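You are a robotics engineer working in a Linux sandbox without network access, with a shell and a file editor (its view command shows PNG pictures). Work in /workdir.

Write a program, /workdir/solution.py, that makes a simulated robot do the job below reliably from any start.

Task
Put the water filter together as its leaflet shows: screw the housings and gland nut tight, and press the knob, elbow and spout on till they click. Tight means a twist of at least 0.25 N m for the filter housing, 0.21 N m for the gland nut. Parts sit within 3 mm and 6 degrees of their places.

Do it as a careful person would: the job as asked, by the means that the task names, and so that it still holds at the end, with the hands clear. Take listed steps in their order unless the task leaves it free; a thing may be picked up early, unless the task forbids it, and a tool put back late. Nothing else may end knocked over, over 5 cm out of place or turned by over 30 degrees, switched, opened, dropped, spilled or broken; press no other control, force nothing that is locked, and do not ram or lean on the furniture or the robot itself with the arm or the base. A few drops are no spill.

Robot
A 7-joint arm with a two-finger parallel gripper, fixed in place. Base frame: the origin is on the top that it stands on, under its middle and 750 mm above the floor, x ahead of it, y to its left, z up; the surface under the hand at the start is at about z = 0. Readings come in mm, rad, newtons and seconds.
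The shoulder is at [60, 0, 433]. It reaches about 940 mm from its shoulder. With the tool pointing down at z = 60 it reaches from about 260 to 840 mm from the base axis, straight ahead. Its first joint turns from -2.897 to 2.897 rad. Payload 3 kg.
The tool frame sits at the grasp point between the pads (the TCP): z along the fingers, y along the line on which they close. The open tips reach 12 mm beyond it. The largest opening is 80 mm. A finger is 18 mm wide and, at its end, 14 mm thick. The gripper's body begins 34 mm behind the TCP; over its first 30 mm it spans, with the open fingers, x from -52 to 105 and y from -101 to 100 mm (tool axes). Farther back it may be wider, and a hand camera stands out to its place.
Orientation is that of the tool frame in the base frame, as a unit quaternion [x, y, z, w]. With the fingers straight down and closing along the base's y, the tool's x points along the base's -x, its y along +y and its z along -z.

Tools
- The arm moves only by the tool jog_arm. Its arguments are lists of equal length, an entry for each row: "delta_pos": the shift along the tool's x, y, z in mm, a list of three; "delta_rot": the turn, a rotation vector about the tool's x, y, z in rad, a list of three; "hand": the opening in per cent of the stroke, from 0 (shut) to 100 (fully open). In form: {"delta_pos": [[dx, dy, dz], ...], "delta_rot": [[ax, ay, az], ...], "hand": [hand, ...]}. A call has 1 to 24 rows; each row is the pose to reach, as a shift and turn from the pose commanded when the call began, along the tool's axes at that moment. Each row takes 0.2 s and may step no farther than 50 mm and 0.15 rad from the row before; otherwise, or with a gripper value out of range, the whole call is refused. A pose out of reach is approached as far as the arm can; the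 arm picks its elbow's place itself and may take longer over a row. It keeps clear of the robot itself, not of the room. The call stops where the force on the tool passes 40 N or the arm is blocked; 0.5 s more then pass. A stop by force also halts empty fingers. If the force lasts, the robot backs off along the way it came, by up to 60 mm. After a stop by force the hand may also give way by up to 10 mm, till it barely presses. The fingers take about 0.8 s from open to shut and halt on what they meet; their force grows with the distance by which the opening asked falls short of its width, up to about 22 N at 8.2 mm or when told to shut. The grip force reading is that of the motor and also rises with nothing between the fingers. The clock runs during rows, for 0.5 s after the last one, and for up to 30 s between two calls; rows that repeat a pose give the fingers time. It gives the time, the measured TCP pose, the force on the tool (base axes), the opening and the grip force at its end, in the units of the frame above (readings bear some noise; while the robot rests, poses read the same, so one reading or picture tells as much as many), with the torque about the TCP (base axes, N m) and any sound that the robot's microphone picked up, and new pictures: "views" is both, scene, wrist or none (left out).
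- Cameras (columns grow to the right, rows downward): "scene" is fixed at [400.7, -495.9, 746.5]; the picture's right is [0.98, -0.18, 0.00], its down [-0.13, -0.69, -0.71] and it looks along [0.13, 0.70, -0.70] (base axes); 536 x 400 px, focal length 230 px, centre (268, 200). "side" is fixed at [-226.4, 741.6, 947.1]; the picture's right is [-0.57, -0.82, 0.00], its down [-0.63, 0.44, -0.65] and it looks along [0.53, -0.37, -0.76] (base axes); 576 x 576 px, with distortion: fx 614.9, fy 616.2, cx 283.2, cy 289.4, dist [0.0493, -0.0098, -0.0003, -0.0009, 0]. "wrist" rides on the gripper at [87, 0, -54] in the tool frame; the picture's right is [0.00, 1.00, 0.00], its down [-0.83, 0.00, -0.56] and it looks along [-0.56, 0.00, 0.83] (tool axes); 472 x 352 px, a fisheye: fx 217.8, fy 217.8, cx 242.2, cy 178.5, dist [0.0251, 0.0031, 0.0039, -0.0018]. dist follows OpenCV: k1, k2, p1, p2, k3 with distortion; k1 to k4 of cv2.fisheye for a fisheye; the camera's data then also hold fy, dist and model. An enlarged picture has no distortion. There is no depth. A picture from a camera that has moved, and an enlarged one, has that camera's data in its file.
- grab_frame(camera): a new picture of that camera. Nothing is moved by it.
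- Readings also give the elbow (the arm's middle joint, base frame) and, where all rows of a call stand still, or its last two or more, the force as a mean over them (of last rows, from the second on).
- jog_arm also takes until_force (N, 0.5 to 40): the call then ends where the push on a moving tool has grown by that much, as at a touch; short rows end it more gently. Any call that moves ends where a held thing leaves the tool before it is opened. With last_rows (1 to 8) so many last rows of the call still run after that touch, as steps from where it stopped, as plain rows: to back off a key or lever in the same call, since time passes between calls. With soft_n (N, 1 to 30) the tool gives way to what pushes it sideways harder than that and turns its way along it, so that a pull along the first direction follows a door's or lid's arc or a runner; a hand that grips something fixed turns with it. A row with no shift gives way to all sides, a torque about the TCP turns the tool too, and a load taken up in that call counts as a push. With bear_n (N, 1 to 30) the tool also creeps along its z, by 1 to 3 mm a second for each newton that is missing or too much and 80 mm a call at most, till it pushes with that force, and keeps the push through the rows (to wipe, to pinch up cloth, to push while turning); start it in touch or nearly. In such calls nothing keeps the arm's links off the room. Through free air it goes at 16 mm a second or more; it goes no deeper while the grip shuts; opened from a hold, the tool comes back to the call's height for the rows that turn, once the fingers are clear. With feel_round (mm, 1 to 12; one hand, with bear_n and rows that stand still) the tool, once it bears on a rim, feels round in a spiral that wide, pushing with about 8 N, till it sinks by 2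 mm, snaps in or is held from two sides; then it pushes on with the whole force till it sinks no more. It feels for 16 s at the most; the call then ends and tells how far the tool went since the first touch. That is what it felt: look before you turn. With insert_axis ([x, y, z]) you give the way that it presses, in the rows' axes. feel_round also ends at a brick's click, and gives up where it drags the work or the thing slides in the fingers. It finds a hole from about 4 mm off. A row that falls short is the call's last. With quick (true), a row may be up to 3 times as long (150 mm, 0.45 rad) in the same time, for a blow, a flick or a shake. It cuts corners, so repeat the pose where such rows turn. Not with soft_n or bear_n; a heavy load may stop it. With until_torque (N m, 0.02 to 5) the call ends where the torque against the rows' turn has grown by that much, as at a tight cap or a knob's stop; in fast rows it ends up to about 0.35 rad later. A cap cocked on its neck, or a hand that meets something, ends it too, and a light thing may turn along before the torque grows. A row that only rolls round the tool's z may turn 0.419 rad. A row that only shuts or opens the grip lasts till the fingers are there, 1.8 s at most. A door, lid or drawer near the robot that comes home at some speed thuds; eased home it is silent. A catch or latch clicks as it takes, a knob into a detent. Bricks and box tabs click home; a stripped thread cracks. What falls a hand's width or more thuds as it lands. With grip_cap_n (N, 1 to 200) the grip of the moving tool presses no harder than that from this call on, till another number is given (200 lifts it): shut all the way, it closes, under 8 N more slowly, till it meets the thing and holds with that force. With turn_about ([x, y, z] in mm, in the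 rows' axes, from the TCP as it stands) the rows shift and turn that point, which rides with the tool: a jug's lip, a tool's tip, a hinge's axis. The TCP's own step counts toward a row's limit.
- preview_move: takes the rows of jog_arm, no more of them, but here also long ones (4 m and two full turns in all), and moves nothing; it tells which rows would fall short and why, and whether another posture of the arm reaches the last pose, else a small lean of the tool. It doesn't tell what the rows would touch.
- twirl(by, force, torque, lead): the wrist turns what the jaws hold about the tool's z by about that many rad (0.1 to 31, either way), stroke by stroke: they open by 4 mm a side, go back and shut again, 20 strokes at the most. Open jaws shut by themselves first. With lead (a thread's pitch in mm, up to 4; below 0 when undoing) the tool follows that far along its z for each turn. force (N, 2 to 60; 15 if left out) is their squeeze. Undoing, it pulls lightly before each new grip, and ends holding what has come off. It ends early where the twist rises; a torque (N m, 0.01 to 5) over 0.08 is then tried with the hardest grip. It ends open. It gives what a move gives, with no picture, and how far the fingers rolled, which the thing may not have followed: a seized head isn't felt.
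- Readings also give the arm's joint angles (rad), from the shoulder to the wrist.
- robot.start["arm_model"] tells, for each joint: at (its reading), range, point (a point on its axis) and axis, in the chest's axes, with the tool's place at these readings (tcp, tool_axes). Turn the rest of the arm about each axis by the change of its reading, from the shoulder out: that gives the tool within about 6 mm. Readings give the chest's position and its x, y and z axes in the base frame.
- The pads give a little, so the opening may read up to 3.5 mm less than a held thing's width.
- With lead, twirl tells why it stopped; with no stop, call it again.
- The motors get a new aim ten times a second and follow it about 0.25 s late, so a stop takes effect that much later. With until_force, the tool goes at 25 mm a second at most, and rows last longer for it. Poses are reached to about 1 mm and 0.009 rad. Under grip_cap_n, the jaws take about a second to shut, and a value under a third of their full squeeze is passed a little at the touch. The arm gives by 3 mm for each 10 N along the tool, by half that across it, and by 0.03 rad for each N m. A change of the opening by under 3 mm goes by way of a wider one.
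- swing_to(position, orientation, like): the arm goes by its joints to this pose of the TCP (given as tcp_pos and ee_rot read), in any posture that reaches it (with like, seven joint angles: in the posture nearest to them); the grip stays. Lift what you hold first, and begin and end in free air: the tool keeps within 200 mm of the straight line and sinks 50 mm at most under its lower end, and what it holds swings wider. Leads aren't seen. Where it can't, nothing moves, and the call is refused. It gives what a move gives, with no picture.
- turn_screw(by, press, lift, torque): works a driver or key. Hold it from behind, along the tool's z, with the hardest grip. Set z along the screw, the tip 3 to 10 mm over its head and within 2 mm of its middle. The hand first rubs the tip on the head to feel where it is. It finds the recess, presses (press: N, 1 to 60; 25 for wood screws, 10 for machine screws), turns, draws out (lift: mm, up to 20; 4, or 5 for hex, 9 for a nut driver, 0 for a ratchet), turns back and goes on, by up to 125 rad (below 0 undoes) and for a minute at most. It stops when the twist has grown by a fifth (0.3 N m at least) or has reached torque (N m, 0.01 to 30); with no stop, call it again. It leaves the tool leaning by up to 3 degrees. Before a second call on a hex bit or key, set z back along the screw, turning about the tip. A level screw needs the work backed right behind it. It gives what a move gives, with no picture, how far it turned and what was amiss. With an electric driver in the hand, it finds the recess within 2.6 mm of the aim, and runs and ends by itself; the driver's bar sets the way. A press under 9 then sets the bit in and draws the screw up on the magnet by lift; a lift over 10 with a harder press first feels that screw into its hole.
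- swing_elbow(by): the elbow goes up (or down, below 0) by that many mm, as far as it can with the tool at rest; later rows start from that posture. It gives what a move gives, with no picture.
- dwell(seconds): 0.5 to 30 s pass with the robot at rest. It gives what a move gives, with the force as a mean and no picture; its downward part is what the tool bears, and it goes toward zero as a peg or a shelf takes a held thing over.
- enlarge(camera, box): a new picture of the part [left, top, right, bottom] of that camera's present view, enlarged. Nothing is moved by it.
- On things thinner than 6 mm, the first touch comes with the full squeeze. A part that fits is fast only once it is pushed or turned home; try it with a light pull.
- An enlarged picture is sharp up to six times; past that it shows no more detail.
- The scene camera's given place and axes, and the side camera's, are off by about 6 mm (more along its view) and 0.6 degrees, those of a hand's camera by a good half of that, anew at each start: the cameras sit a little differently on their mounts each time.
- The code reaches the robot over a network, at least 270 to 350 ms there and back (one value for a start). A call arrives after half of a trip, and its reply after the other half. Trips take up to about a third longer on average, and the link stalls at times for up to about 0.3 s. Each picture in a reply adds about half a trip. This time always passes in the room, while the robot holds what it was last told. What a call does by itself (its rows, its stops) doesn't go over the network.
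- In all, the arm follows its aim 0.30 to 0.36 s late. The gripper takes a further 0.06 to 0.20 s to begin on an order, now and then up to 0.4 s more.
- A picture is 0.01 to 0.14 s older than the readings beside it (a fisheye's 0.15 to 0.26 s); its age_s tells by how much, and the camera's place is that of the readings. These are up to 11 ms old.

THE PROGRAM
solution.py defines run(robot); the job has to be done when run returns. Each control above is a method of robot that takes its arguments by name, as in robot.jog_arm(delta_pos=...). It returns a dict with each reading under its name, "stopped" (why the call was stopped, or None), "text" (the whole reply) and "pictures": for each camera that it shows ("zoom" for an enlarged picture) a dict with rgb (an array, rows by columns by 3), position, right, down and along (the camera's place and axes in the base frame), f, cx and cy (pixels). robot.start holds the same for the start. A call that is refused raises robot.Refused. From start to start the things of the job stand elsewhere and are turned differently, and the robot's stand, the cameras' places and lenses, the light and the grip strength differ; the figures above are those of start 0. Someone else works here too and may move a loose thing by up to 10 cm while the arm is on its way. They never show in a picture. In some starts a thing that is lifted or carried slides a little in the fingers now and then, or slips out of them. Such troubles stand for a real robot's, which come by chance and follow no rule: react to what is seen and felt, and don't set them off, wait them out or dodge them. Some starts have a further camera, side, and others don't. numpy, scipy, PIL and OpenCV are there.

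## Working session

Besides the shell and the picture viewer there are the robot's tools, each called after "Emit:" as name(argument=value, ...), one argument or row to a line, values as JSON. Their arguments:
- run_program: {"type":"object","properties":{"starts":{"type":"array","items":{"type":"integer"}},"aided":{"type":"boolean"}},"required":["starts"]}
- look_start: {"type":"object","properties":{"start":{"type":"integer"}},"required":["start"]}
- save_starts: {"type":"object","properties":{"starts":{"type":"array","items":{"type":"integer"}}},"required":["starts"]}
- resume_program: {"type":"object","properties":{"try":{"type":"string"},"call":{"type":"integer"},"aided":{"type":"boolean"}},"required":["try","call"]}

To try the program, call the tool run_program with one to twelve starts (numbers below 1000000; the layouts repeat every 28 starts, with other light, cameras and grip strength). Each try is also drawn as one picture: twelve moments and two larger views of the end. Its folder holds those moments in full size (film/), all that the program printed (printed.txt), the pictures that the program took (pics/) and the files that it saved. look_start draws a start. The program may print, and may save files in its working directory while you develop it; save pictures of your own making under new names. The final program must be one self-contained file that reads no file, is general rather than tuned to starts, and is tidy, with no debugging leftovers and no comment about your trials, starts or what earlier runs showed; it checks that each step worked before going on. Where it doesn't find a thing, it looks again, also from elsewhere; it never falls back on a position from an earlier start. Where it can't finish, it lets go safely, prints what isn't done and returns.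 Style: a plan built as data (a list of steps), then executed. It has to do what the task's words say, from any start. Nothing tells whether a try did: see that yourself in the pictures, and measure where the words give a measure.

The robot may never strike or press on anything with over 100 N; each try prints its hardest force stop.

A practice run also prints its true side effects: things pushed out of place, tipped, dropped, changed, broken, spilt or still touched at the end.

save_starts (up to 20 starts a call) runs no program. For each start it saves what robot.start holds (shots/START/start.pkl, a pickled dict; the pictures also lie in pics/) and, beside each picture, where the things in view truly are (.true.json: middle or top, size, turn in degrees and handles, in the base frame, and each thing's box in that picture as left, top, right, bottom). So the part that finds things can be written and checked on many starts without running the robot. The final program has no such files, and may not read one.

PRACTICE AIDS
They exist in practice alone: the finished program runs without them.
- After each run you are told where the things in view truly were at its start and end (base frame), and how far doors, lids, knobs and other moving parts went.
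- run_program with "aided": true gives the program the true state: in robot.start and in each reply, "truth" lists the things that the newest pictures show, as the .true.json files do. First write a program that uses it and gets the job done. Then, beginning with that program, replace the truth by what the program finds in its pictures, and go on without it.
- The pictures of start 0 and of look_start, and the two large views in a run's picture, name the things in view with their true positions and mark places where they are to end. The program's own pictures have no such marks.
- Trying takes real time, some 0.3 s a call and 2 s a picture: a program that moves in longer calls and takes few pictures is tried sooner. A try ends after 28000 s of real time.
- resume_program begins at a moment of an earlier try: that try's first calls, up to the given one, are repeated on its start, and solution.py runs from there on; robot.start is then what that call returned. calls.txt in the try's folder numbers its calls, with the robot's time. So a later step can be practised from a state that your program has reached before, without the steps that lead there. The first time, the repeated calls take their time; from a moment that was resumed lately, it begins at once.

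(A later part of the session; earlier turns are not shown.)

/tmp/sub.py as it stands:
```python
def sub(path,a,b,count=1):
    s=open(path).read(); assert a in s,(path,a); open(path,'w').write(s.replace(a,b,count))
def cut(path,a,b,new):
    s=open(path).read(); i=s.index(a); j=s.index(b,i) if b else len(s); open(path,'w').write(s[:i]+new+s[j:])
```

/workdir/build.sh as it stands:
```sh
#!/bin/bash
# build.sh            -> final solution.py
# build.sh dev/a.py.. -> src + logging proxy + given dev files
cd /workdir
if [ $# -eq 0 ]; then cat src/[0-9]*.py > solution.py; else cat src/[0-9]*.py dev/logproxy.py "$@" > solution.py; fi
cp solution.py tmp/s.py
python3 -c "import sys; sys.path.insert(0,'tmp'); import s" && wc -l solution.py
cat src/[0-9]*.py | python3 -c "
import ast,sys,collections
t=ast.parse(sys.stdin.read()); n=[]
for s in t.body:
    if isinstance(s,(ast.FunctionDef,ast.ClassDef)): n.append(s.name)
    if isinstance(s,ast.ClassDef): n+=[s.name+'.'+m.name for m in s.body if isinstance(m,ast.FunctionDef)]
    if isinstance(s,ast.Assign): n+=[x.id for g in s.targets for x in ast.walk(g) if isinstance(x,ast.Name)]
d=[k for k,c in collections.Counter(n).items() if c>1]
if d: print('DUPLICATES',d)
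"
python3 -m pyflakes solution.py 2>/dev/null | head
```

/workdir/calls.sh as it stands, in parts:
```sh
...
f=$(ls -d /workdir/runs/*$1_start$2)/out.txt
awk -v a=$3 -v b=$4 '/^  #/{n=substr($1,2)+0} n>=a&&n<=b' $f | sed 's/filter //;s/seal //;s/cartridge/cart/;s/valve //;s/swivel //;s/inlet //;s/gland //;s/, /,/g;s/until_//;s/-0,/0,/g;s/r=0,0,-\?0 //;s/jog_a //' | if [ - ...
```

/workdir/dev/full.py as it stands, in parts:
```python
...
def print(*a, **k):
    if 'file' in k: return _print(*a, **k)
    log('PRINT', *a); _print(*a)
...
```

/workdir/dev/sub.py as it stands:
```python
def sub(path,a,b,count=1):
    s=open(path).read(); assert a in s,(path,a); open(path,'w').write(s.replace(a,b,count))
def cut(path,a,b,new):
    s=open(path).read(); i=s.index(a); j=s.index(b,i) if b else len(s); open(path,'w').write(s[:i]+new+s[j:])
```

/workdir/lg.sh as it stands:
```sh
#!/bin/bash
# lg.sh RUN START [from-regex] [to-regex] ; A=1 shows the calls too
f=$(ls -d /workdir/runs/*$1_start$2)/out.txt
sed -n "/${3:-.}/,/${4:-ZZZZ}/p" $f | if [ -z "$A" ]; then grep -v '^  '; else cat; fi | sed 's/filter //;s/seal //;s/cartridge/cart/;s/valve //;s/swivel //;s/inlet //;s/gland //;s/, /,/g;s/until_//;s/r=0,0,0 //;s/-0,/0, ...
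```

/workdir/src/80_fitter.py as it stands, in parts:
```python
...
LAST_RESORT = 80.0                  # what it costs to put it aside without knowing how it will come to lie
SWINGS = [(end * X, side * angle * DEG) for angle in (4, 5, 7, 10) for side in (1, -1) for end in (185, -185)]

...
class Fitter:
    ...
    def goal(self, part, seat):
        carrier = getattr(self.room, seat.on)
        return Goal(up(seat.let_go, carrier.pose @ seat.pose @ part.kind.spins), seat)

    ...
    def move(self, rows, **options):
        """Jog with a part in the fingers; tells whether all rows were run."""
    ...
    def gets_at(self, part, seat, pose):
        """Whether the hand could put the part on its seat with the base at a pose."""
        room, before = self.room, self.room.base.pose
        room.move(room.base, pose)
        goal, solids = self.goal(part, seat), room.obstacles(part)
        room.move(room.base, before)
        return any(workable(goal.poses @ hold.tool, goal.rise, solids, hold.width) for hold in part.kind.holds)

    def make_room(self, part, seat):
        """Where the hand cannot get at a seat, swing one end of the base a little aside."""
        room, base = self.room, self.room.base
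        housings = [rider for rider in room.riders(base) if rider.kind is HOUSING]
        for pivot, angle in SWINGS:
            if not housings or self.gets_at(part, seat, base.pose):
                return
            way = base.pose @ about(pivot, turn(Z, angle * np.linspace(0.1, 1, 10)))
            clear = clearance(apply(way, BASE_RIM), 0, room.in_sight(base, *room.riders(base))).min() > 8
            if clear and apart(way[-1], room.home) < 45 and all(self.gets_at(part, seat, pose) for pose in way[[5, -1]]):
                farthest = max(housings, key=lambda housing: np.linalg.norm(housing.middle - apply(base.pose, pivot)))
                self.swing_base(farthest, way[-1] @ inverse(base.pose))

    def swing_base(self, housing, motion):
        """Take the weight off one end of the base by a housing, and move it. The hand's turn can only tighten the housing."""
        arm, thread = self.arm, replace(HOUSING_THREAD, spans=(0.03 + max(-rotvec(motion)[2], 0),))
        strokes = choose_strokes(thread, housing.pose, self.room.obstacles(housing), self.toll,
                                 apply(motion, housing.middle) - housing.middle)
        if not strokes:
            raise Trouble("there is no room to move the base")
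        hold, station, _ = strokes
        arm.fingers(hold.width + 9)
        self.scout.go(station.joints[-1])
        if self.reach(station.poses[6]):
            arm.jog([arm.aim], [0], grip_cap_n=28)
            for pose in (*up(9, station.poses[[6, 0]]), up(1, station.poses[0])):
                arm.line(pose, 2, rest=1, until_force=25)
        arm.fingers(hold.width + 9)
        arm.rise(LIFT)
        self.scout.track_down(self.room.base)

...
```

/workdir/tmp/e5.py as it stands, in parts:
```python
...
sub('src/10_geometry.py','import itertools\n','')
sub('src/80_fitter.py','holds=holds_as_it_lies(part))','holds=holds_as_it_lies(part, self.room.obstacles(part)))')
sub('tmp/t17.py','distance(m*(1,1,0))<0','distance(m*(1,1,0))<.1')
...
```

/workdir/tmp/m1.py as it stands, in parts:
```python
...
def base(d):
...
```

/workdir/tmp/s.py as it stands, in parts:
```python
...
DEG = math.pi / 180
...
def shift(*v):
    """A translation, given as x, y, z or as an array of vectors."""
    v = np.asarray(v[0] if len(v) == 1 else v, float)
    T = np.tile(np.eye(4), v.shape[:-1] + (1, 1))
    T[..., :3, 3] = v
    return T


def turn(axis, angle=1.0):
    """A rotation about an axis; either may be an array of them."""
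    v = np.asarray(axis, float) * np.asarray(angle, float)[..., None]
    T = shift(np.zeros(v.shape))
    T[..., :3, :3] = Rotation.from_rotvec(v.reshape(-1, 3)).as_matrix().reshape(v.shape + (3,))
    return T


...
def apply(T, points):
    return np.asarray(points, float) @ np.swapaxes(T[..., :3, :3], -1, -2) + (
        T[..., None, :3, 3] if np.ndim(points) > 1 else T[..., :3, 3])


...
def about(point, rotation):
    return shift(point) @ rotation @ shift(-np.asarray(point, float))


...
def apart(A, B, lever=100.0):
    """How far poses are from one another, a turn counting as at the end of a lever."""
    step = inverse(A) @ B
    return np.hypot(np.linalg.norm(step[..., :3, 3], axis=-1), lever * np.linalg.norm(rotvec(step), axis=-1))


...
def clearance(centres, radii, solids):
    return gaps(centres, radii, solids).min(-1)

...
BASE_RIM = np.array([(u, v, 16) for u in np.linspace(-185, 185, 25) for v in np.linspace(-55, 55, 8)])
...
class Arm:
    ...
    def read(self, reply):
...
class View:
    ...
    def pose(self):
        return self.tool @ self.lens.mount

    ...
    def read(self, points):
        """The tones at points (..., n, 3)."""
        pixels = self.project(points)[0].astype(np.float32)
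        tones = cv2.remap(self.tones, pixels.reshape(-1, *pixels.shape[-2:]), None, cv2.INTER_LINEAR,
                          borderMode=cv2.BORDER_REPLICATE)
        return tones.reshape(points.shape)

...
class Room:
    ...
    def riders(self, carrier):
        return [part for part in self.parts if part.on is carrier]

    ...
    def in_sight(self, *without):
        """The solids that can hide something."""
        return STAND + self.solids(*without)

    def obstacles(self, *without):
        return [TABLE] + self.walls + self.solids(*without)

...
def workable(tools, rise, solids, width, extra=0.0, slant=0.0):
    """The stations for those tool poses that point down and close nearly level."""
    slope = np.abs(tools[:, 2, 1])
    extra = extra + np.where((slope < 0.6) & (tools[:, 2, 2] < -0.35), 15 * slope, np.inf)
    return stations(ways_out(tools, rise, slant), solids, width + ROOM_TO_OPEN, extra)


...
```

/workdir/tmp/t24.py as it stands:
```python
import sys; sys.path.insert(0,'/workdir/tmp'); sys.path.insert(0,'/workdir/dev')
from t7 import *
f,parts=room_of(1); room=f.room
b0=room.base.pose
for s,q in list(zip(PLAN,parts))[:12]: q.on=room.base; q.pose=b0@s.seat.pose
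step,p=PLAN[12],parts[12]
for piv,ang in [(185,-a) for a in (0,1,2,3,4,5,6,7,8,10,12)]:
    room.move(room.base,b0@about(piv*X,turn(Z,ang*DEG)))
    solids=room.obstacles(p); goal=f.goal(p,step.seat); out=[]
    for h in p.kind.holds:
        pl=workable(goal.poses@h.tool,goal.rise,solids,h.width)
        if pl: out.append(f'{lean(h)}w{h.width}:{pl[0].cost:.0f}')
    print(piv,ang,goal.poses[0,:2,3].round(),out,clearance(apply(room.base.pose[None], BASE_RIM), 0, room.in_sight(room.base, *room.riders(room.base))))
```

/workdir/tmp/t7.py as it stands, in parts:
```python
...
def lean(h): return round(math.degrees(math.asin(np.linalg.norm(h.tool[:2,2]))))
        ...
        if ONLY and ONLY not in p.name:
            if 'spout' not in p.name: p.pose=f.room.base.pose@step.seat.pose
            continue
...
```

```bash
cd /workdir && python3 - <<'E'
import sys; sys.path.insert(0,'dev')
from sub import *
p='src/80_fitter.py'
s=open(p).read()
a=s.index('        for pivot, angle in SWINGS:'); b=s.index('    def swing_base(')
s=s[:a]+'''
        def helps(pivot, angle):
            way = base.pose @ about(pivot, turn(Z, angle * np.linspace(0.2, 1.2, 6)))
            return (apart(way[-1], room.home) < 45 and all(self.gets_at(part, seat, pose) for pose in way[3:])
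                    and clearance(apply(way, BASE_RIM), 0, room.in_sight(base, *room.riders(base))).min() > 8)

        for _ in range(3):
            swing = housings and not self.gets_at(part, seat, base.pose) and next((swing for swing in SWINGS if helps(*swing)), None)
            if not swing:
                return
            pivot = apply(base.pose, swing[0])
            self.swing_base(max(housings, key=lambda housing: np.linalg.norm(housing.middle - pivot)), about(pivot, turn(Z, swing[1])))

'''+s[b:]
s=s.replace('for angle in (4, 5, 7, 10)','for angle in (1.5, 2.5, 3.5, 5, 7, 10)')
open(p,'w').write(s)
E
./build.sh; ONLY=elbow python3 tmp/t7.py 1; cat > tmp/t24b.py <<'E'
exec(open('/workdir/tmp/t24.py').read().split('for piv')[0])
for th in (-3,0,3,6):
  for dy in (6,10,14,18,22,28,34):
    room.move(room.base,shift(0,dy,0)@b0@about(-162*X,turn(Z,th*DEG)))
    solids=room.obstacles(p); goal=f.goal(p,step.seat); out=[]
    for h in p.kind.holds:
        pl=workable(goal.poses@h.tool,goal.rise,solids,h.width)
        if pl: out.append(f'{lean(h)}:{pl[0].cost:.0f}')
    print(th,dy,out,end='; ')
  print()
E
python3 tmp/t24b.py
```

```text
1960 solution.py
1: elb 112/76w15> 110/76w15> 110/76w15> 110/76w15>  12s
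-3 6 []; -3 10 []; -3 14 ['65:15']; -3 18 ['65:16']; -3 22 []; -3 28 []; -3 34 []; 
0 6 []; 0 10 ['65:14']; 0 14 ['65:13']; 0 18 ['65:13']; 0 22 ['65:14']; 0 28 ['65:16']; 0 34 []; 
3 6 []; 3 10 []; 3 14 ['65:12']; 3 18 ['65:12']; 3 22 ['65:12']; 3 28 ['65:13']; 3 34 ['65:13']; 
6 6 []; 6 10 []; 6 14 []; 6 18 ['65:11']; 6 22 ['65:11']; 6 28 ['65:11']; 6 34 ['65:11']; 
```

```bash
cd /workdir && python3 - <<'E'
import sys; sys.path.insert(0,'dev')
from sub import *
sub('tmp/t7.py',"if 'spout' not in p.name: p.pose=f.room.base.pose@step.seat.pose","if 'spout' not in p.name: p.pose=f.room.base.pose@step.seat.pose; p.on=f.room.base")
E
ONLY=elbow python3 tmp/t7.py 1; cat from.sh; cat dev/y2.py | head -20; grep -n "STEP inlet" runs/043_start29/out.txt; sed -n 512,518p runs/043_start29/calls.txt | cut -c1-120
```

```text
SWING filter housing 1 (290.2,223.1,0.0) yaw -2.5 tilt 0
1: elb 56/90w33> 30/65w33  4s
#!/bin/bash
# from.sh RUN START LOOKCALL dev/experiment.py : build a program that goes on from the state at that look (use resume_program with a jog call before it)
cd /workdir
python3 - $1 $2 $3 <<'P'
import sys,pickle,glob,base64
run,start,n=sys.argv[1],int(sys.argv[2]),int(sys.argv[3])
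with open(glob.glob(f'/workdir/runs/*{run}_start{start}/looks.pkl')[0],'rb') as f:
    while (d:=pickle.load(f))['n']<n: pass
print('state at',d['n'],d['step'],d['held'])
w=pickle.load(open(f'/workdir/shots/{start%28}/start.pkl','rb'))['pictures']['wrist']
d={k:d[k] for k in ('things','spots','lens','held','grip')}; d['fish']={k:w[k] for k in ('f','cx','cy')}
open('tmp/state.py','w').write(f"\nimport base64\nDEV['state'] = pickle.loads(base64.b64decode({base64.b64encode(pickle.dumps(d))!r}))\n")
P
./build.sh dev/full.py tmp/state.py dev/resume.py $4
def run(robot):
    DEV['r'] = r = Proxy(robot); arm = Arm(r); arm.opening = 0.0
    def tr(): return [(t['centre'], t['tilt'], t['yaw']) for t in r.truth if 'elbow' in t['name'] or 'board' in t['name']]
    arm.jog([arm.aim]); log('T', tr())
    top = arm.pose.copy(); top[:3, 3] = (433.3, -68.5, 64)
    down = (inverse(top)[:3, :3] @ -Z).round(3).tolist()
    level = spin(heading(top[:3, 1]) - math.pi / 2)
    for n, rad in ((2, 3), (3, 3), (2, 5), (4, 4)):
        for a, b in ((1.5, 0), (0, 1.5), (-1.5, -1), (2.5, 1), (-2.5, 0)):
            t = shift(level @ (a, b, 0)) @ top
            arm.line(up(64 - arm.aim[2, 3], arm.aim), 4, rest=1); arm.line(t, rest=1)
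            arm.line(up(-14, t), 2.5, until_force=3)
            p0 = arm.pose[:3, 3]; t0 = r.last['time_s']
            if p0[2] > 55:
                arm.jog([arm.aim] * 3, bear_n=n, feel_round=rad, insert_axis=down); arm.aim = arm.pose
            ok = arm.pose[2, 3] < 56
            log('RES', n, rad, (a, b), ok, 'from', p0, 'by', arm.pose[:3, 3] - p0, f"{r.last['time_s'] - t0:.0f}s", arm.force, tr())
            if ok: top[:2, 3] = arm.pose[:2, 3] - arm.force[:2] * -0.15
    log(arm.text)
585:STEP inlet elbow #516 t1330 cpu 46
512 1324.9 s jog_arm
513 1326.0 s jog_arm
514 1327.4 s jog_arm
515 1329.7 s jog_arm
516 1330.1 s enlarge
517 1332.6 s jog_arm
518 1334.4 s swing_to
```

```bash
cd /workdir; ./build.sh dev/full.py
```

```text
2066 solution.py
```

Emit:
run_program(
  starts=[57,41,45,46,48,51,53,54,55,28,31,32],
  aided=true,
)

```text
start 57: the program ran to its end; ended at 2441 s after 1096 calls; force stops 0; side effects: none; picture: runs/044_start57/film.png
truly, at the start (base frame, mm): seal ring middle [540.0, 170.0, 20.0], turned 0.0 degrees; white cartridge middle [219.0, 76.0, 43.0], turned -10.0 degrees; seal ring middle [620.0, 170.0, 20.0], turned 0.0 degrees; black cartridge middle [107.0, 340.0, 43.0], turned -126.0 degrees; seal ring middle [700.0, 170.0, 20.0], turned 0.0 degrees; orange cartridge middle [377.0, 316.0, 43.0], turned -53.0 degrees; valve spindle middle [570.0, 75.0, 22.0], turned -100.0 degrees; filter housing middle [-134.0, 342.0, 60.0], turned 51.0 degrees; filter housing middle [251.0, 341.0, 60.0], turned 157.0 degrees; filter housing middle [46.0, 450.0, 60.0], turned -91.0 degrees; gland nut middle [630.0, 470.0, 7.0], turned 119.0 degrees; valve knob middle [647.0, 417.0, 10.0], turned -173.0 degrees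; swivel spout middle [662.0, 335.0, 86.0], turned -90.0 degrees; inlet elbow middle [750.0, 148.0, 11.0], turned 102.0 degrees; water filter leaflet middle [373.0, 507.0, 133.0], turned -4.0 degrees; filter base middle [290.0, 215.0, 32.0], turned 0.0 degrees
truly, at the end (base frame, mm): seal ring middle [270.0, 215.0, 34.0], turned -9.0 degrees; white cartridge middle [189.0, 216.0, 91.0], turned 20.0 degrees; seal ring middle [188.0, 216.0, 34.0], turned -10.0 degrees; black cartridge middle [271.0, 215.0, 91.0], turned -146.0 degrees; seal ring middle [353.0, 214.0, 34.0], turned 10.0 degrees; orange cartridge middle [352.0, 214.0, 91.0], turned -63.0 degrees; valve spindle middle [429.0, 188.0, 54.0], turned -103.0 degrees; filter housing middle [352.0, 215.0, 96.0], turned -117.0 degrees; filter housing middle [270.0, 215.0, 96.0], turned 139.0 degrees; filter housing middle [188.0, 216.0, 96.0], turned -69.0 degrees; gland nut middle [428.0, 188.0, 46.0], turned 155.0 degrees; valve knob middle [429.0, 188.0, 73.0], turned -84.0 degrees; swivel spout middle [662.0, 335.0, 86.0], turned -90.0 degrees; inlet elbow middle [569.0, 74.0, 8.0], turned 124.0 degrees; filter parts board middle [620.0, 252.0, 22.0], turned 0.0 degrees; filter base middle [288.0, 215.0, 32.0], turned 0.0 degrees
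inlet elbow: no grip on the inlet elbow suits its seat
inlet elbow: no grip on the inlet elbow suits its seat
inlet elbow: no grip on the inlet elbow suits its seat
inlet elbow: no grip on the inlet elbow suits its seat
Stopped: the inlet elbow has been tried 4 times
Not done: inlet elbow, press it in
Not done: swivel spout, press it in

start 41: the program ran to its end; ended at 1515 s after 573 calls; force stops 0; side effects: none; picture: runs/044_start41/film.png
truly, at the start (base frame, mm): seal ring middle [21.0, -290.0, 20.0], turned -135.0 degrees; white cartridge middle [508.0, 74.0, 43.0], turned 85.0 degrees; seal ring middle [-35.0, -346.0, 20.0], turned -135.0 degrees; black cartridge middle [580.0, 103.0, 43.0], turned -91.0 degrees; seal ring middle [-92.0, -403.0, 20.0], turned -135.0 degrees; orange cartridge middle [234.0, -301.0, 43.0], turned -178.0 degrees; valve spindle middle [-6.0, -462.0, 32.0], turned -79.0 degrees; filter housing middle [278.0, 70.0, 60.0], turned 24.0 degrees; filter housing middle [411.0, 128.0, 60.0], turned -139.0 degrees; filter housing middle [486.0, -24.0, 60.0], turned -121.0 degrees; gland nut middle [-72.0, -547.0, 7.0], turned -104.0 degrees; valve knob middle [-96.0, -206.0, 10.0], turned 138.0 degrees; swivel spout middle [52.0, -493.0, 86.0], turned 135.0 degrees; inlet elbow middle [58.0, -377.0, 18.0], turned -63.0 degrees; water filter leaflet middle [407.0, -350.0, 133.0], turned -135.0 degrees; filter base middle [230.0, -145.0, 32.0], turned -135.0 degrees
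truly, at the end (base frame, mm): seal ring middle [184.0, -190.0, 34.0], turned -106.0 degrees; white cartridge middle [301.0, -74.0, 91.0], turned -171.0 degrees; seal ring middle [243.0, -133.0, 34.0], turned -5.0 degrees; black cartridge middle [243.0, -132.0, 91.0], turned -6.0 degrees; seal ring middle [301.0, -75.0, 34.0], turned 24.0 degrees; orange cartridge middle [184.0, -190.0, 91.0], turned -143.0 degrees; valve spindle middle [112.0, -225.0, 54.0], turned -5.0 degrees; filter housing middle [301.0, -74.0, 96.0], turned -110.0 degrees; filter housing middle [185.0, -190.0, 96.0], turned 148.0 degrees; filter housing middle [243.0, -132.0, 96.0], turned -115.0 degrees; gland nut middle [113.0, -225.0, 46.0], turned 95.0 degrees; valve knob middle [112.0, -225.0, 73.0], turned -87.0 degrees; swivel spout middle [129.0, -242.0, 109.0], turned -135.0 degrees; inlet elbow middle [351.0, -24.0, 52.0], turned -134.0 degrees; filter base middle [230.0, -145.0, 32.0], turned -135.0 degrees; filter parts board middle [23.0, -405.0, 22.0], turned -135.0 degrees

start 45: the program ran to its end; ended at 2312 s after 921 calls; force stops 0; side effects: none; picture: runs/044_start45/film.png
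truly, at the start (base frame, mm): seal ring middle [229.0, -215.0, 20.0], turned -91.0 degrees; white cartridge middle [403.0, 311.0, 43.0], turned 110.0 degrees; seal ring middle [228.0, -295.0, 20.0], turned -91.0 degrees; black cartridge middle [244.0, 292.0, 43.0], turned 92.0 degrees; seal ring middle [227.0, -375.0, 20.0], turned -91.0 degrees; orange cartridge middle [128.0, 360.0, 43.0], turned -87.0 degrees; valve spindle middle [298.0, -334.0, 32.0], turned 104.0 degrees; filter housing middle [391.0, 161.0, 60.0], turned 59.0 degrees; filter housing middle [264.0, 370.0, 60.0], turned 11.0 degrees; filter housing middle [352.0, 402.0, 60.0], turned 60.0 degrees; gland nut middle [90.0, -359.0, 7.0], turned 140.0 degrees; valve knob middle [391.0, -94.0, 10.0], turned -86.0 degrees; swivel spout middle [392.0, -339.0, 86.0], turned 179.0 degrees; inlet elbow middle [370.0, -36.0, 8.0], turned 7.0 degrees; water filter leaflet middle [577.0, 141.0, 133.0], turned -92.0 degrees; filler cap middle [370.0, 590.0, 8.0], turned -90.0 degrees
truly, at the end (base frame, mm): seal ring middle [258.0, -6.0, 34.0], turned -112.0 degrees; white cartridge middle [264.0, 157.0, 91.0], turned -52.0 degrees; seal ring middle [261.0, 75.0, 34.0], turned -63.0 degrees; black cartridge middle [261.0, 76.0, 91.0], turned 90.0 degrees; seal ring middle [264.0, 157.0, 34.0], turned 119.0 degrees; orange cartridge middle [258.0, -7.0, 91.0], turned -108.0 degrees; valve spindle middle [229.0, -81.0, 54.0], turned 0.0 degrees; filter housing middle [261.0, 76.0, 96.0], turned 59.0 degrees; filter housing middle [258.0, -6.0, 96.0], turned 2.0 degrees; filter housing middle [264.0, 157.0, 96.0], turned 80.0 degrees; gland nut middle [229.0, -81.0, 46.0], turned 84.0 degrees; valve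 knob middle [229.0, -81.0, 73.0], turned -118.0 degrees; swivel spout middle [253.0, -82.0, 109.0], turned -92.0 degrees; inlet elbow middle [266.0, 228.0, 52.0], turned -91.0 degrees; filter base middle [260.0, 58.0, 32.0], turned -92.0 degrees; filter parts board middle [310.0, -296.0, 22.0], turned -91.0 degrees
seal ring 1: the seal ring 1 slipped out of the fingers
white cartridge: the white cartridge slipped out of the fingers
valve spindle: the valve spindle slipped out of the fingers

start 46: the program ran to its end; ended at 1825 s after 714 calls; force stops 0; side effects: none; picture: runs/044_start46/film.png
truly, at the start (base frame, mm): seal ring middle [92.0, -219.0, 20.0], turned -135.0 degrees; white cartridge middle [472.0, 223.0, 43.0], turned 71.0 degrees; seal ring middle [35.0, -276.0, 20.0], turned -135.0 degrees; black cartridge middle [275.0, 154.0, 43.0], turned -106.0 degrees; seal ring middle [-21.0, -332.0, 20.0], turned -135.0 degrees; orange cartridge middle [754.0, 139.0, 43.0], turned -141.0 degrees; valve spindle middle [283.0, -300.0, 22.0], turned -151.0 degrees; filter housing middle [439.0, 143.0, 60.0], turned 63.0 degrees; filter housing middle [583.0, 144.0, 60.0], turned 158.0 degrees; filter housing middle [687.0, -72.0, 60.0], turned -129.0 degrees; gland nut middle [-14.0, -450.0, 7.0], turned 74.0 degrees; valve knob middle [162.0, -245.0, 20.0], turned -173.0 degrees; swivel spout middle [122.0, -422.0, 86.0], turned 135.0 degrees; inlet elbow middle [-95.0, -349.0, 8.0], turned 115.0 degrees; filter base middle [301.0, -74.0, 32.0], turned -135.0 degrees; water filter leaflet middle [470.0, -306.0, 133.0], turned -132.0 degrees
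truly, at the end (base frame, mm): seal ring middle [311.0, -62.0, 34.0], turned -45.0 degrees; white cartridge middle [369.0, -4.0, 91.0], turned -23.0 degrees; seal ring middle [369.0, -3.0, 34.0], turned -116.0 degrees; black cartridge middle [311.0, -62.0, 91.0], turned -160.0 degrees; seal ring middle [253.0, -120.0, 34.0], turned -105.0 degrees; orange cartridge middle [253.0, -119.0, 91.0], turned -56.0 degrees; valve spindle middle [181.0, -154.0, 54.0], turned 72.0 degrees; filter housing middle [370.0, -4.0, 96.0], turned 30.0 degrees; filter housing middle [312.0, -62.0, 96.0], turned 75.0 degrees; filter housing middle [253.0, -120.0, 96.0], turned 149.0 degrees; gland nut middle [181.0, -155.0, 46.0], turned 166.0 degrees; valve knob middle [181.0, -154.0, 73.0], turned 132.0 degrees; swivel spout middle [198.0, -171.0, 109.0], turned -136.0 degrees; filter base middle [299.0, -75.0, 32.0], turned -135.0 degrees; filter parts board middle [93.0, -335.0, 22.0], turned -135.0 degrees; water filter leaflet middle [470.0, -306.0, 133.0], turned -132.0 degrees

start 48: the program ran to its end; ended at 1756 s after 669 calls; force stops 0; side effects: none; picture: runs/044_start48/film.png
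truly, at the start (base frame, mm): seal ring middle [21.0, -290.0, 20.0], turned -135.0 degrees; white cartridge middle [355.0, 95.0, 43.0], turned 19.0 degrees; seal ring middle [-35.0, -346.0, 20.0], turned -135.0 degrees; black cartridge middle [367.0, 217.0, 43.0], turned 43.0 degrees; seal ring middle [-92.0, -403.0, 20.0], turned -135.0 degrees; orange cartridge middle [423.0, 290.0, 43.0], turned -117.0 degrees; valve spindle middle [25.0, -436.0, 32.0], turned -36.0 degrees; filter housing middle [678.0, 54.0, 60.0], turned -23.0 degrees; filter housing middle [466.0, 17.0, 60.0], turned -172.0 degrees; filter housing middle [567.0, -21.0, 60.0], turned -145.0 degrees; gland nut middle [-174.0, -315.0, 7.0], turned -76.0 degrees; valve knob middle [134.0, -360.0, 20.0], turned -157.0 degrees; swivel spout middle [52.0, -493.0, 86.0], turned 135.0 degrees; inlet elbow middle [-153.0, -461.0, 8.0], turned -46.0 degrees; water filter leaflet middle [441.0, -306.0, 133.0], turned -144.0 degrees; filter base middle [230.0, -145.0, 32.0], turned -135.0 degrees
truly, at the end (base frame, mm): seal ring middle [183.0, -190.0, 34.0], turned -135.0 degrees; white cartridge middle [300.0, -75.0, 91.0], turned -25.0 degrees; seal ring middle [300.0, -75.0, 34.0], turned 44.0 degrees; black cartridge middle [242.0, -132.0, 91.0], turned 98.0 degrees; seal ring middle [242.0, -133.0, 34.0], turned 25.0 degrees; orange cartridge middle [184.0, -190.0, 91.0], turned -101.0 degrees; valve spindle middle [112.0, -226.0, 54.0], turned 57.0 degrees; filter housing middle [184.0, -190.0, 96.0], turned -7.0 degrees; filter housing middle [300.0, -75.0, 96.0], turned 176.0 degrees; filter housing middle [242.0, -133.0, 96.0], turned -148.0 degrees; gland nut middle [112.0, -226.0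, 46.0], turned 157.0 degrees; valve knob middle [112.0, -226.0, 73.0], turned 139.0 degrees; swivel spout middle [128.0, -243.0, 109.0], turned -135.0 degrees; inlet elbow middle [350.0, -25.0, 52.0], turned -135.0 degrees; filter base middle [229.0, -145.0, 32.0], turned -135.0 degrees; filter parts board middle [23.0, -404.0, 22.0], turned -135.0 degrees

start 51: the program ran to its end; ended at 659 s after 454 calls; force stops 0; side effects: none; picture: runs/044_start51/film.png
truly, at the start (base frame, mm): seal ring middle [21.0, -290.0, 20.0], turned -135.0 degrees; white cartridge middle [446.0, -16.0, 43.0], turned 124.0 degrees; seal ring middle [-35.0, -346.0, 20.0], turned -135.0 degrees; black cartridge middle [544.0, -7.0, 43.0], turned 10.0 degrees; seal ring middle [-92.0, -403.0, 20.0], turned -135.0 degrees; orange cartridge middle [397.0, 203.0, 43.0], turned -60.0 degrees; valve spindle middle [298.0, -279.0, 22.0], turned 48.0 degrees; filter housing middle [231.0, 135.0, 60.0], turned -35.0 degrees; filter housing middle [336.0, -201.0, 60.0], turned -87.0 degrees; filter housing middle [520.0, 78.0, 60.0], turned -17.0 degrees; gland nut middle [-171.0, -338.0, 7.0], turned -66.0 degrees; valve knob middle [186.0, -523.0, 10.0], turned -163.0 degrees; swivel spout middle [52.0, -493.0, 86.0], turned 135.0 degrees; inlet elbow middle [-6.0, -401.0, 18.0], turned 142.0 degrees; filter parts board middle [23.0, -405.0, 22.0], turned -135.0 degrees; water filter leaflet middle [395.0, -372.0, 133.0], turned -136.0 degrees
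truly, at the end (base frame, mm): seal ring middle [184.0, -190.0, 42.0], turned -105.0 degrees; white cartridge middle [446.0, -16.0, 43.0], turned 124.0 degrees; seal ring middle [243.0, -133.0, 34.0], turned -116.0 degrees; black cartridge middle [544.0, -7.0, 43.0], turned 10.0 degrees; seal ring middle [300.0, -74.0, 34.0], turned -125.0 degrees; orange cartridge middle [397.0, 203.0, 43.0], turned -60.0 degrees; valve spindle middle [298.0, -279.0, 22.0], turned 48.0 degrees; filter housing middle [231.0, 135.0, 60.0], turned -35.0 degrees; filter housing middle [336.0, -201.0, 60.0], turned -87.0 degrees; filter housing middle [520.0, 78.0, 60.0], turned -17.0 degrees; gland nut middle [-171.0, -338.0, 7.0], turned -66.0 degrees; valve knob middle [186.0, -523.0, 10.0], turned -163.0 degrees; swivel spout middle [52.0, -493.0, 86.0], turned 135.0 degrees; inlet elbow middle [-6.0, -401.0, 18.0], turned 142.0 degrees
seal ring 3: the seal ring 3 slipped out of the fingers
seal ring 3: the seal ring 3 is nowhere to be seen
seal ring 3: the seal ring 3 is nowhere to be seen
seal ring 3: the seal ring 3 is nowhere to be seen
Stopped: the seal ring 3 has been tried 4 times
Not done: seal ring 3, lay it over its boss
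Not done: white cartridge, stand it on its pin
Not done: black cartridge, stand it on its pin
Not done: orange cartridge, stand it on its pin
Not done: filter housing 1, screw it tight
Not done: filter housing 2, screw it tight
Not done: filter housing 3, screw it tight
Not done: valve spindle, stand it in the valve
Not done: gland nut, screw it tight
Not done: valve knob, press it on
Not done: inlet elbow, press it in
Not done: swivel spout, press it in

start 53: the program ran to its end; ended at 1998 s after 750 calls; force stops 0; side effects: none; picture: runs/044_start53/film.png
truly, at the start (base frame, mm): seal ring middle [92.0, -219.0, 20.0], turned -135.0 degrees; white cartridge middle [597.0, 110.0, 43.0], turned 11.0 degrees; seal ring middle [35.0, -276.0, 20.0], turned -135.0 degrees; black cartridge middle [371.0, 170.0, 43.0], turned 140.0 degrees; seal ring middle [-21.0, -332.0, 20.0], turned -135.0 degrees; orange cartridge middle [411.0, -123.0, 43.0], turned -91.0 degrees; valve spindle middle [319.0, -504.0, 22.0], turned -66.0 degrees; filter housing middle [497.0, 81.0, 60.0], turned -42.0 degrees; filter housing middle [496.0, 211.0, 60.0], turned 169.0 degrees; filter housing middle [699.0, 128.0, 60.0], turned -45.0 degrees; gland nut middle [111.0, -368.0, 17.0], turned -25.0 degrees; valve knob middle [234.0, -396.0, 10.0], turned 26.0 degrees; swivel spout middle [122.0, -422.0, 86.0], turned 135.0 degrees; inlet elbow middle [63.0, -502.0, 8.0], turned -95.0 degrees; water filter leaflet middle [504.0, -277.0, 133.0], turned -134.0 degrees; filter parts board middle [94.0, -334.0, 22.0], turned -135.0 degrees
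truly, at the end (base frame, mm): seal ring middle [370.0, -3.0, 34.0], turned -55.0 degrees; white cartridge middle [370.0, -3.0, 91.0], turned -134.0 degrees; seal ring middle [311.0, -61.0, 34.0], turned -35.0 degrees; black cartridge middle [311.0, -61.0, 91.0], turned 95.0 degrees; seal ring middle [253.0, -119.0, 34.0], turned -125.0 degrees; orange cartridge middle [253.0, -119.0, 91.0], turned -57.0 degrees; filter housing middle [311.0, -61.0, 96.0], turned -44.0 degrees; filter housing middle [370.0, -4.0, 96.0], turned 111.0 degrees; filter housing middle [253.0, -119.0, 96.0], turned -29.0 degrees; gland nut middle [181.0, -154.0, 46.0], turned 176.0 degrees; valve knob middle [181.0, -154.0, 73.0], turned -139.0 degrees; swivel spout middle [197.0, -171.0, 109.0], turned -135.0 degrees; inlet elbow middle [420.0, 46.0, 52.0], turned -135.0 degrees; filter base middle [299.0, -74.0, 32.0], turned -135.0 degrees; filter parts board middle [93.0, -333.0, 22.0], turned -135.0 degrees; water filter leaflet middle [504.0, -277.0, 133.0], turned -134.0 degrees

start 54: the program ran to its end; ended at 1686 s after 650 calls; force stops 1, the hardest at 40 N; side effects: none; picture: runs/044_start54/film.png
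truly, at the start (base frame, mm): seal ring middle [21.0, -290.0, 20.0], turned -135.0 degrees; white cartridge middle [406.0, 286.0, 43.0], turned 14.0 degrees; seal ring middle [-35.0, -346.0, 20.0], turned -135.0 degrees; black cartridge middle [255.0, 76.0, 43.0], turned 89.0 degrees; seal ring middle [-92.0, -403.0, 20.0], turned -135.0 degrees; orange cartridge middle [187.0, 39.0, 43.0], turned 90.0 degrees; valve spindle middle [222.0, -357.0, 22.0], turned 134.0 degrees; filter housing middle [490.0, -90.0, 60.0], turned 116.0 degrees; filter housing middle [422.0, 52.0, 60.0], turned 112.0 degrees; filter housing middle [538.0, 67.0, 60.0], turned 76.0 degrees; gland nut middle [177.0, -497.0, 7.0], turned -60.0 degrees; valve knob middle [-151.0, -266.0, 10.0], turned 105.0 degrees; swivel spout middle [52.0, -493.0, 86.0], turned 135.0 degrees; inlet elbow middle [212.0, -275.0, 8.0], turned -124.0 degrees; filter base middle [230.0, -145.0, 32.0], turned -135.0 degrees; grow dome middle [600.0, 204.0, 19.0], turned -135.0 degrees
truly, at the end (base frame, mm): seal ring middle [184.0, -189.0, 34.0], turned -146.0 degrees; white cartridge middle [300.0, -74.0, 91.0], turned 78.0 degrees; seal ring middle [241.0, -131.0, 34.0], turned -136.0 degrees; black cartridge middle [242.0, -132.0, 91.0], turned 23.0 degrees; seal ring middle [300.0, -75.0, 34.0], turned 63.0 degrees; orange cartridge middle [183.0, -189.0, 91.0], turned 5.0 degrees; valve spindle middle [111.0, -224.0, 54.0], turned 47.0 degrees; filter housing middle [300.0, -74.0, 96.0], turned 173.0 degrees; filter housing middle [183.0, -189.0, 96.0], turned 69.0 degrees; filter housing middle [242.0, -132.0, 96.0], turned 52.0 degrees; gland nut middle [111.0, -224.0, 46.0], turned 111.0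 degrees; valve knob middle [111.0, -224.0, 73.0], turned 120.0 degrees; swivel spout middle [128.0, -240.0, 109.0], turned -137.0 degrees; inlet elbow middle [350.0, -25.0, 52.0], turned -134.0 degrees; filter base middle [229.0, -144.0, 32.0], turned -136.0 degrees; filter parts board middle [23.0, -405.0, 22.0], turned -135.0 degrees
seal ring 1: the seal ring 1 does not sit as it should

start 55: the program ran to its end; ended at 1659 s after 606 calls; force stops 0; side effects: none; picture: runs/044_start55/film.png
truly, at the start (base frame, mm): seal ring middle [21.0, -290.0, 20.0], turned -135.0 degrees; white cartridge middle [333.0, -183.0, 43.0], turned 140.0 degrees; seal ring middle [-35.0, -346.0, 20.0], turned -135.0 degrees; black cartridge middle [474.0, 90.0, 43.0], turned -65.0 degrees; seal ring middle [-92.0, -403.0, 20.0], turned -135.0 degrees; orange cartridge middle [512.0, 43.0, 43.0], turned -18.0 degrees; valve spindle middle [-4.0, -397.0, 32.0], turned 36.0 degrees; filter housing middle [288.0, -266.0, 60.0], turned -33.0 degrees; filter housing middle [625.0, 48.0, 60.0], turned -124.0 degrees; filter housing middle [235.0, 53.0, 60.0], turned 89.0 degrees; gland nut middle [-87.0, -205.0, 7.0], turned -100.0 degrees; valve knob middle [32.0, -599.0, 10.0], turned 57.0 degrees; swivel spout middle [52.0, -493.0, 86.0], turned 135.0 degrees; inlet elbow middle [-31.0, -502.0, 18.0], turned -122.0 degrees; water filter leaflet middle [407.0, -357.0, 133.0], turned -136.0 degrees; filter base middle [230.0, -145.0, 32.0], turned -135.0 degrees
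truly, at the end (base frame, mm): seal ring middle [186.0, -189.0, 34.0], turned -96.0 degrees; white cartridge middle [303.0, -73.0, 91.0], turned 163.0 degrees; seal ring middle [244.0, -131.0, 34.0], turned -126.0 degrees; black cartridge middle [244.0, -131.0, 91.0], turned 12.0 degrees; seal ring middle [302.0, -74.0, 34.0], turned -116.0 degrees; orange cartridge middle [186.0, -188.0, 91.0], turned 28.0 degrees; valve spindle middle [114.0, -223.0, 54.0], turned -12.0 degrees; filter housing middle [186.0, -189.0, 96.0], turned -57.0 degrees; filter housing middle [302.0, -73.0, 96.0], turned -87.0 degrees; filter housing middle [244.0, -131.0, 96.0], turned -23.0 degrees; gland nut middle [114.0, -224.0, 46.0], turned -160.0 degrees; valve knob middle [114.0, -223.0, 73.0], turned -8.0 degrees; swivel spout middle [130.0, -241.0, 109.0], turned -135.0 degrees; inlet elbow middle [352.0, -23.0, 52.0], turned -135.0 degrees; filter base middle [231.0, -143.0, 32.0], turned -135.0 degrees; filter parts board middle [23.0, -404.0, 22.0], turned -135.0 degrees

start 28: the program ran to its end; ended at 1569 s after 614 calls; force stops 0; side effects: none; picture: runs/044_start28/film.png
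truly, at the start (base frame, mm): seal ring middle [287.0, -13.0, 20.0], turned -103.0 degrees; white cartridge middle [63.0, 453.0, 43.0], turned -124.0 degrees; seal ring middle [270.0, -91.0, 20.0], turned -103.0 degrees; black cartridge middle [326.0, 598.0, 43.0], turned 14.0 degrees; seal ring middle [252.0, -169.0, 20.0], turned -103.0 degrees; orange cartridge middle [382.0, 428.0, 43.0], turned 23.0 degrees; valve spindle middle [168.0, -245.0, 22.0], turned -122.0 degrees; filter housing middle [237.0, 677.0, 60.0], turned -158.0 degrees; filter housing middle [347.0, 518.0, 60.0], turned 32.0 degrees; filter housing middle [353.0, 683.0, 60.0], turned 45.0 degrees; gland nut middle [90.0, -143.0, 7.0], turned 77.0 degrees; valve knob middle [377.0, -195.0, 20.0], turned 86.0 degrees; swivel spout middle [421.0, -169.0, 86.0], turned 167.0 degrees; inlet elbow middle [378.0, -60.0, 18.0], turned -39.0 degrees; water filter leaflet middle [538.0, 275.0, 133.0], turned -90.0 degrees; filter parts board middle [350.0, -109.0, 22.0], turned -103.0 degrees
truly, at the end (base frame, mm): seal ring middle [265.0, 196.0, 34.0], turned -51.0 degrees; white cartridge middle [265.0, 360.0, 91.0], turned -165.0 degrees; seal ring middle [265.0, 359.0, 34.0], turned -111.0 degrees; black cartridge middle [265.0, 278.0, 91.0], turned -46.0 degrees; seal ring middle [265.0, 278.0, 34.0], turned -50.0 degrees; orange cartridge middle [265.0, 197.0, 91.0], turned 143.0 degrees; valve spindle middle [239.0, 120.0, 54.0], turned -73.0 degrees; filter housing middle [265.0, 196.0, 96.0], turned -116.0 degrees; filter housing middle [265.0, 278.0, 96.0], turned 14.0 degrees; filter housing middle [265.0, 360.0, 96.0], turned 27.0 degrees; gland nut middle [239.0, 120.0, 46.0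], turned 103.0 degrees; valve knob middle [239.0, 120.0, 73.0], turned 176.0 degrees; swivel spout middle [263.0, 120.0, 109.0], turned -89.0 degrees; inlet elbow middle [265.0, 431.0, 52.0], turned -90.0 degrees; filter base middle [265.0, 260.0, 32.0], turned -90.0 degrees; water filter leaflet middle [538.0, 275.0, 133.0], turned -90.0 degrees

start 31: the program ran to its end; ended at 1502 s after 595 calls; force stops 0; side effects: none; picture: runs/044_start31/film.png
truly, at the start (base frame, mm): seal ring middle [172.0, -164.0, 20.0], turned 179.0 degrees; white cartridge middle [766.0, -27.0, 43.0], turned -68.0 degrees; seal ring middle [93.0, -162.0, 20.0], turned 179.0 degrees; black cartridge middle [655.0, -395.0, 43.0], turned 33.0 degrees; seal ring middle [13.0, -160.0, 20.0], turned 179.0 degrees; orange cartridge middle [508.0, -110.0, 43.0], turned -32.0 degrees; valve spindle middle [288.0, -326.0, 22.0], turned 160.0 degrees; filter housing middle [700.0, -117.0, 60.0], turned 79.0 degrees; filter housing middle [643.0, -282.0, 60.0], turned 78.0 degrees; filter housing middle [743.0, -303.0, 60.0], turned -56.0 degrees; gland nut middle [386.0, -315.0, 7.0], turned 32.0 degrees; valve knob middle [-66.0, -212.0, 10.0], turned -65.0 degrees; swivel spout middle [47.0, -326.0, 86.0], turned 89.0 degrees; inlet elbow middle [185.0, -325.0, 18.0], turned 163.0 degrees; filter base middle [410.0, -215.0, 32.0], turned -180.0 degrees
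truly, at the end (base frame, mm): seal ring middle [510.0, -213.0, 34.0], turned -67.0 degrees; white cartridge middle [510.0, -212.0, 91.0], turned -97.0 degrees; seal ring middle [428.0, -213.0, 34.0], turned -144.0 degrees; black cartridge middle [428.0, -212.0, 91.0], turned 23.0 degrees; seal ring middle [346.0, -212.0, 34.0], turned -121.0 degrees; orange cartridge middle [347.0, -213.0, 91.0], turned -71.0 degrees; valve spindle middle [270.0, -186.0, 54.0], turned 177.0 degrees; filter housing middle [346.0, -212.0, 96.0], turned 41.0 degrees; filter housing middle [428.0, -212.0, 96.0], turned 80.0 degrees; filter housing middle [510.0, -212.0, 96.0], turned -79.0 degrees; gland nut middle [270.0, -186.0, 46.0], turned -21.0 degrees; valve knob middle [270.0, -186.0, 73.0], turned 25.0 degrees; swivel spout middle [270.0, -210.0, 109.0], turned -180.0 degrees; inlet elbow middle [581.0, -212.0, 52.0], turned -179.0 degrees; filter base middle [410.0, -212.0, 32.0], turned 180.0 degrees; filter parts board middle [91.0, -244.0, 22.0], turned 179.0 degrees
gland nut: the gland nut slipped out of the fingers

start 32: the program crashed; ended at 108 s after 99 calls; force stops 0; side effects: none; picture: runs/044_start32/film.png
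truly, at the start (base frame, mm): seal ring middle [30.0, -253.0, 20.0], turned -124.0 degrees; white cartridge middle [524.0, -16.0, 43.0], turned 31.0 degrees; seal ring middle [-15.0, -319.0, 20.0], turned -124.0 degrees; black cartridge middle [351.0, 272.0, 43.0], turned -141.0 degrees; seal ring middle [-60.0, -385.0, 20.0], turned -124.0 degrees; orange cartridge middle [473.0, 94.0, 43.0], turned 124.0 degrees; valve spindle middle [297.0, -309.0, 22.0], turned 55.0 degrees; filter housing middle [212.0, 128.0, 60.0], turned -35.0 degrees; filter housing middle [635.0, 184.0, 60.0], turned -150.0 degrees; filter housing middle [533.0, 235.0, 60.0], turned -65.0 degrees; gland nut middle [28.0, -461.0, 17.0], turned 56.0 degrees; valve knob middle [-30.0, -446.0, 20.0], turned -38.0 degrees; swivel spout middle [98.0, -446.0, 86.0], turned 146.0 degrees; inlet elbow middle [115.0, -488.0, 13.0], turned 123.0 degrees; water filter leaflet middle [568.0, -215.0, 133.0], turned -131.0 degrees; filter base middle [301.0, -74.0, 32.0], turned -135.0 degrees
truly, at the end (base frame, mm): seal ring middle [30.0, -253.0, 20.0], turned -124.0 degrees; white cartridge middle [524.0, -16.0, 43.0], turned 31.0 degrees; seal ring middle [-15.0, -319.0, 20.0], turned -124.0 degrees; black cartridge middle [351.0, 272.0, 43.0], turned -141.0 degrees; seal ring middle [-60.0, -385.0, 20.0], turned -124.0 degrees; orange cartridge middle [473.0, 94.0, 43.0], turned 124.0 degrees; valve spindle middle [297.0, -309.0, 22.0], turned 55.0 degrees; filter housing middle [212.0, 128.0, 60.0], turned -35.0 degrees; filter housing middle [635.0, 184.0, 60.0], turned -150.0 degrees; filter housing middle [533.0, 235.0, 60.0], turned -65.0 degrees; gland nut middle [28.0, -461.0,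 17.0], turned 56.0 degrees; valve knob middle [-30.0, -446.0, 20.0], turned -38.0 degrees; swivel spout middle [98.0, -446.0, 86.0], turned 146.0 degrees; inlet elbow middle [115.0, -488.0, 13.0], turned 123.0 degrees
Stopped: the filter base is nowhere to be seen
Not done: seal ring 1, lay it over its boss
Not done: seal ring 2, lay it over its boss
Not done: seal ring 3, lay it over its boss
Not done: white cartridge, stand it on its pin
Not done: black cartridge, stand it on its pin
Not done: orange cartridge, stand it on its pin
Not done: filter housing 1, screw it tight
Not done: filter housing 2, screw it tight
Not done: filter housing 3, screw it tight
Not done: valve spindle, stand it in the valve
Not done: gland nut, screw it tight
Not done: valve knob, press it on
Not done: inlet elbow, press it in
Not done: swivel spout, press it in
Traceback (most recent call last):
  File "solution.py", line 2066, in run
    for t in r.truth or []: log('FINAL', t['name'], apply(inverse(b), t['centre']).round(1), t['tilt'], round(t['yaw'] - heading(b[:3, 0]) / DEG) % 360)
                                                          ~~~~~~~^^^
  File "solution.py", line 49, in inverse
    out = shift(-np.einsum("...ji,...j->...i", T[..., :3, :3], T[..., :3, 3]))
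                                               ~^^^^^^^^^^^^^
TypeError: 'NoneType' object is not subscriptable
```

```bash
cd /workdir; ./lg.sh 044 32 | head -12; echo; A=1 W=200 ./lg.sh 044 57 'STEP inlet' 'PREP' | sed 's/ q [-0-9.,]*//' | grep -v "swing \|^MOVED" | head -40
```

```text
SRCH #32 base False s0.00 None ? views 20 cpu 3.8
SRCH #67 base False s0.00 None ? views 22 cpu 4.0
SRCH #99 base False s0.00 None ? views 20 cpu 3.8
PRINT Stopped: the base is nowhere to be seen
PRINT Not done: ring 1,lay it over its boss
PRINT Not done: ring 2,lay it over its boss
PRINT Not done: ring 3,lay it over its boss
PRINT Not done: white cart,stand it on its pin
PRINT Not done: black cart,stand it on its pin
PRINT Not done: orange cart,stand it on its pin
PRINT Not done: housing 1,screw it tight
PRINT Not done: housing 2,screw it tight

STEP elbow #478 t1290 cpu 52
  #481 jog_a n=1 d=0,0,0 h=41.0 > t1298 p 684.5,147.5,189.5 F 0.6,-0.5,-0.1 M -0.01,-0.01,-0.02 g 40.2  
  #484 jog_a n=1 d=0,0,-0 h=41.0 > t1303 p 749.2,83.4,190.1 F 0.7,0,0.3 M -0.01,0,0.02 g 40.2  
LOCA #485 board  s0.36 by [0.4 1.1] -0.39 riders 
SRCH #485 elbow True s0.73 (728.8,151.3,16.9 y-77 t104.2) err [-0.5,-0.1,0.1] tilt 104 views 2 cpu 0.7
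PREP elbow at (728.8,151.3,16.9 y-77 t104.2) err [-0.5,-0.1,0.1] tilt 104 cost 117 lean 92 w16.0 to table cpu 3
```

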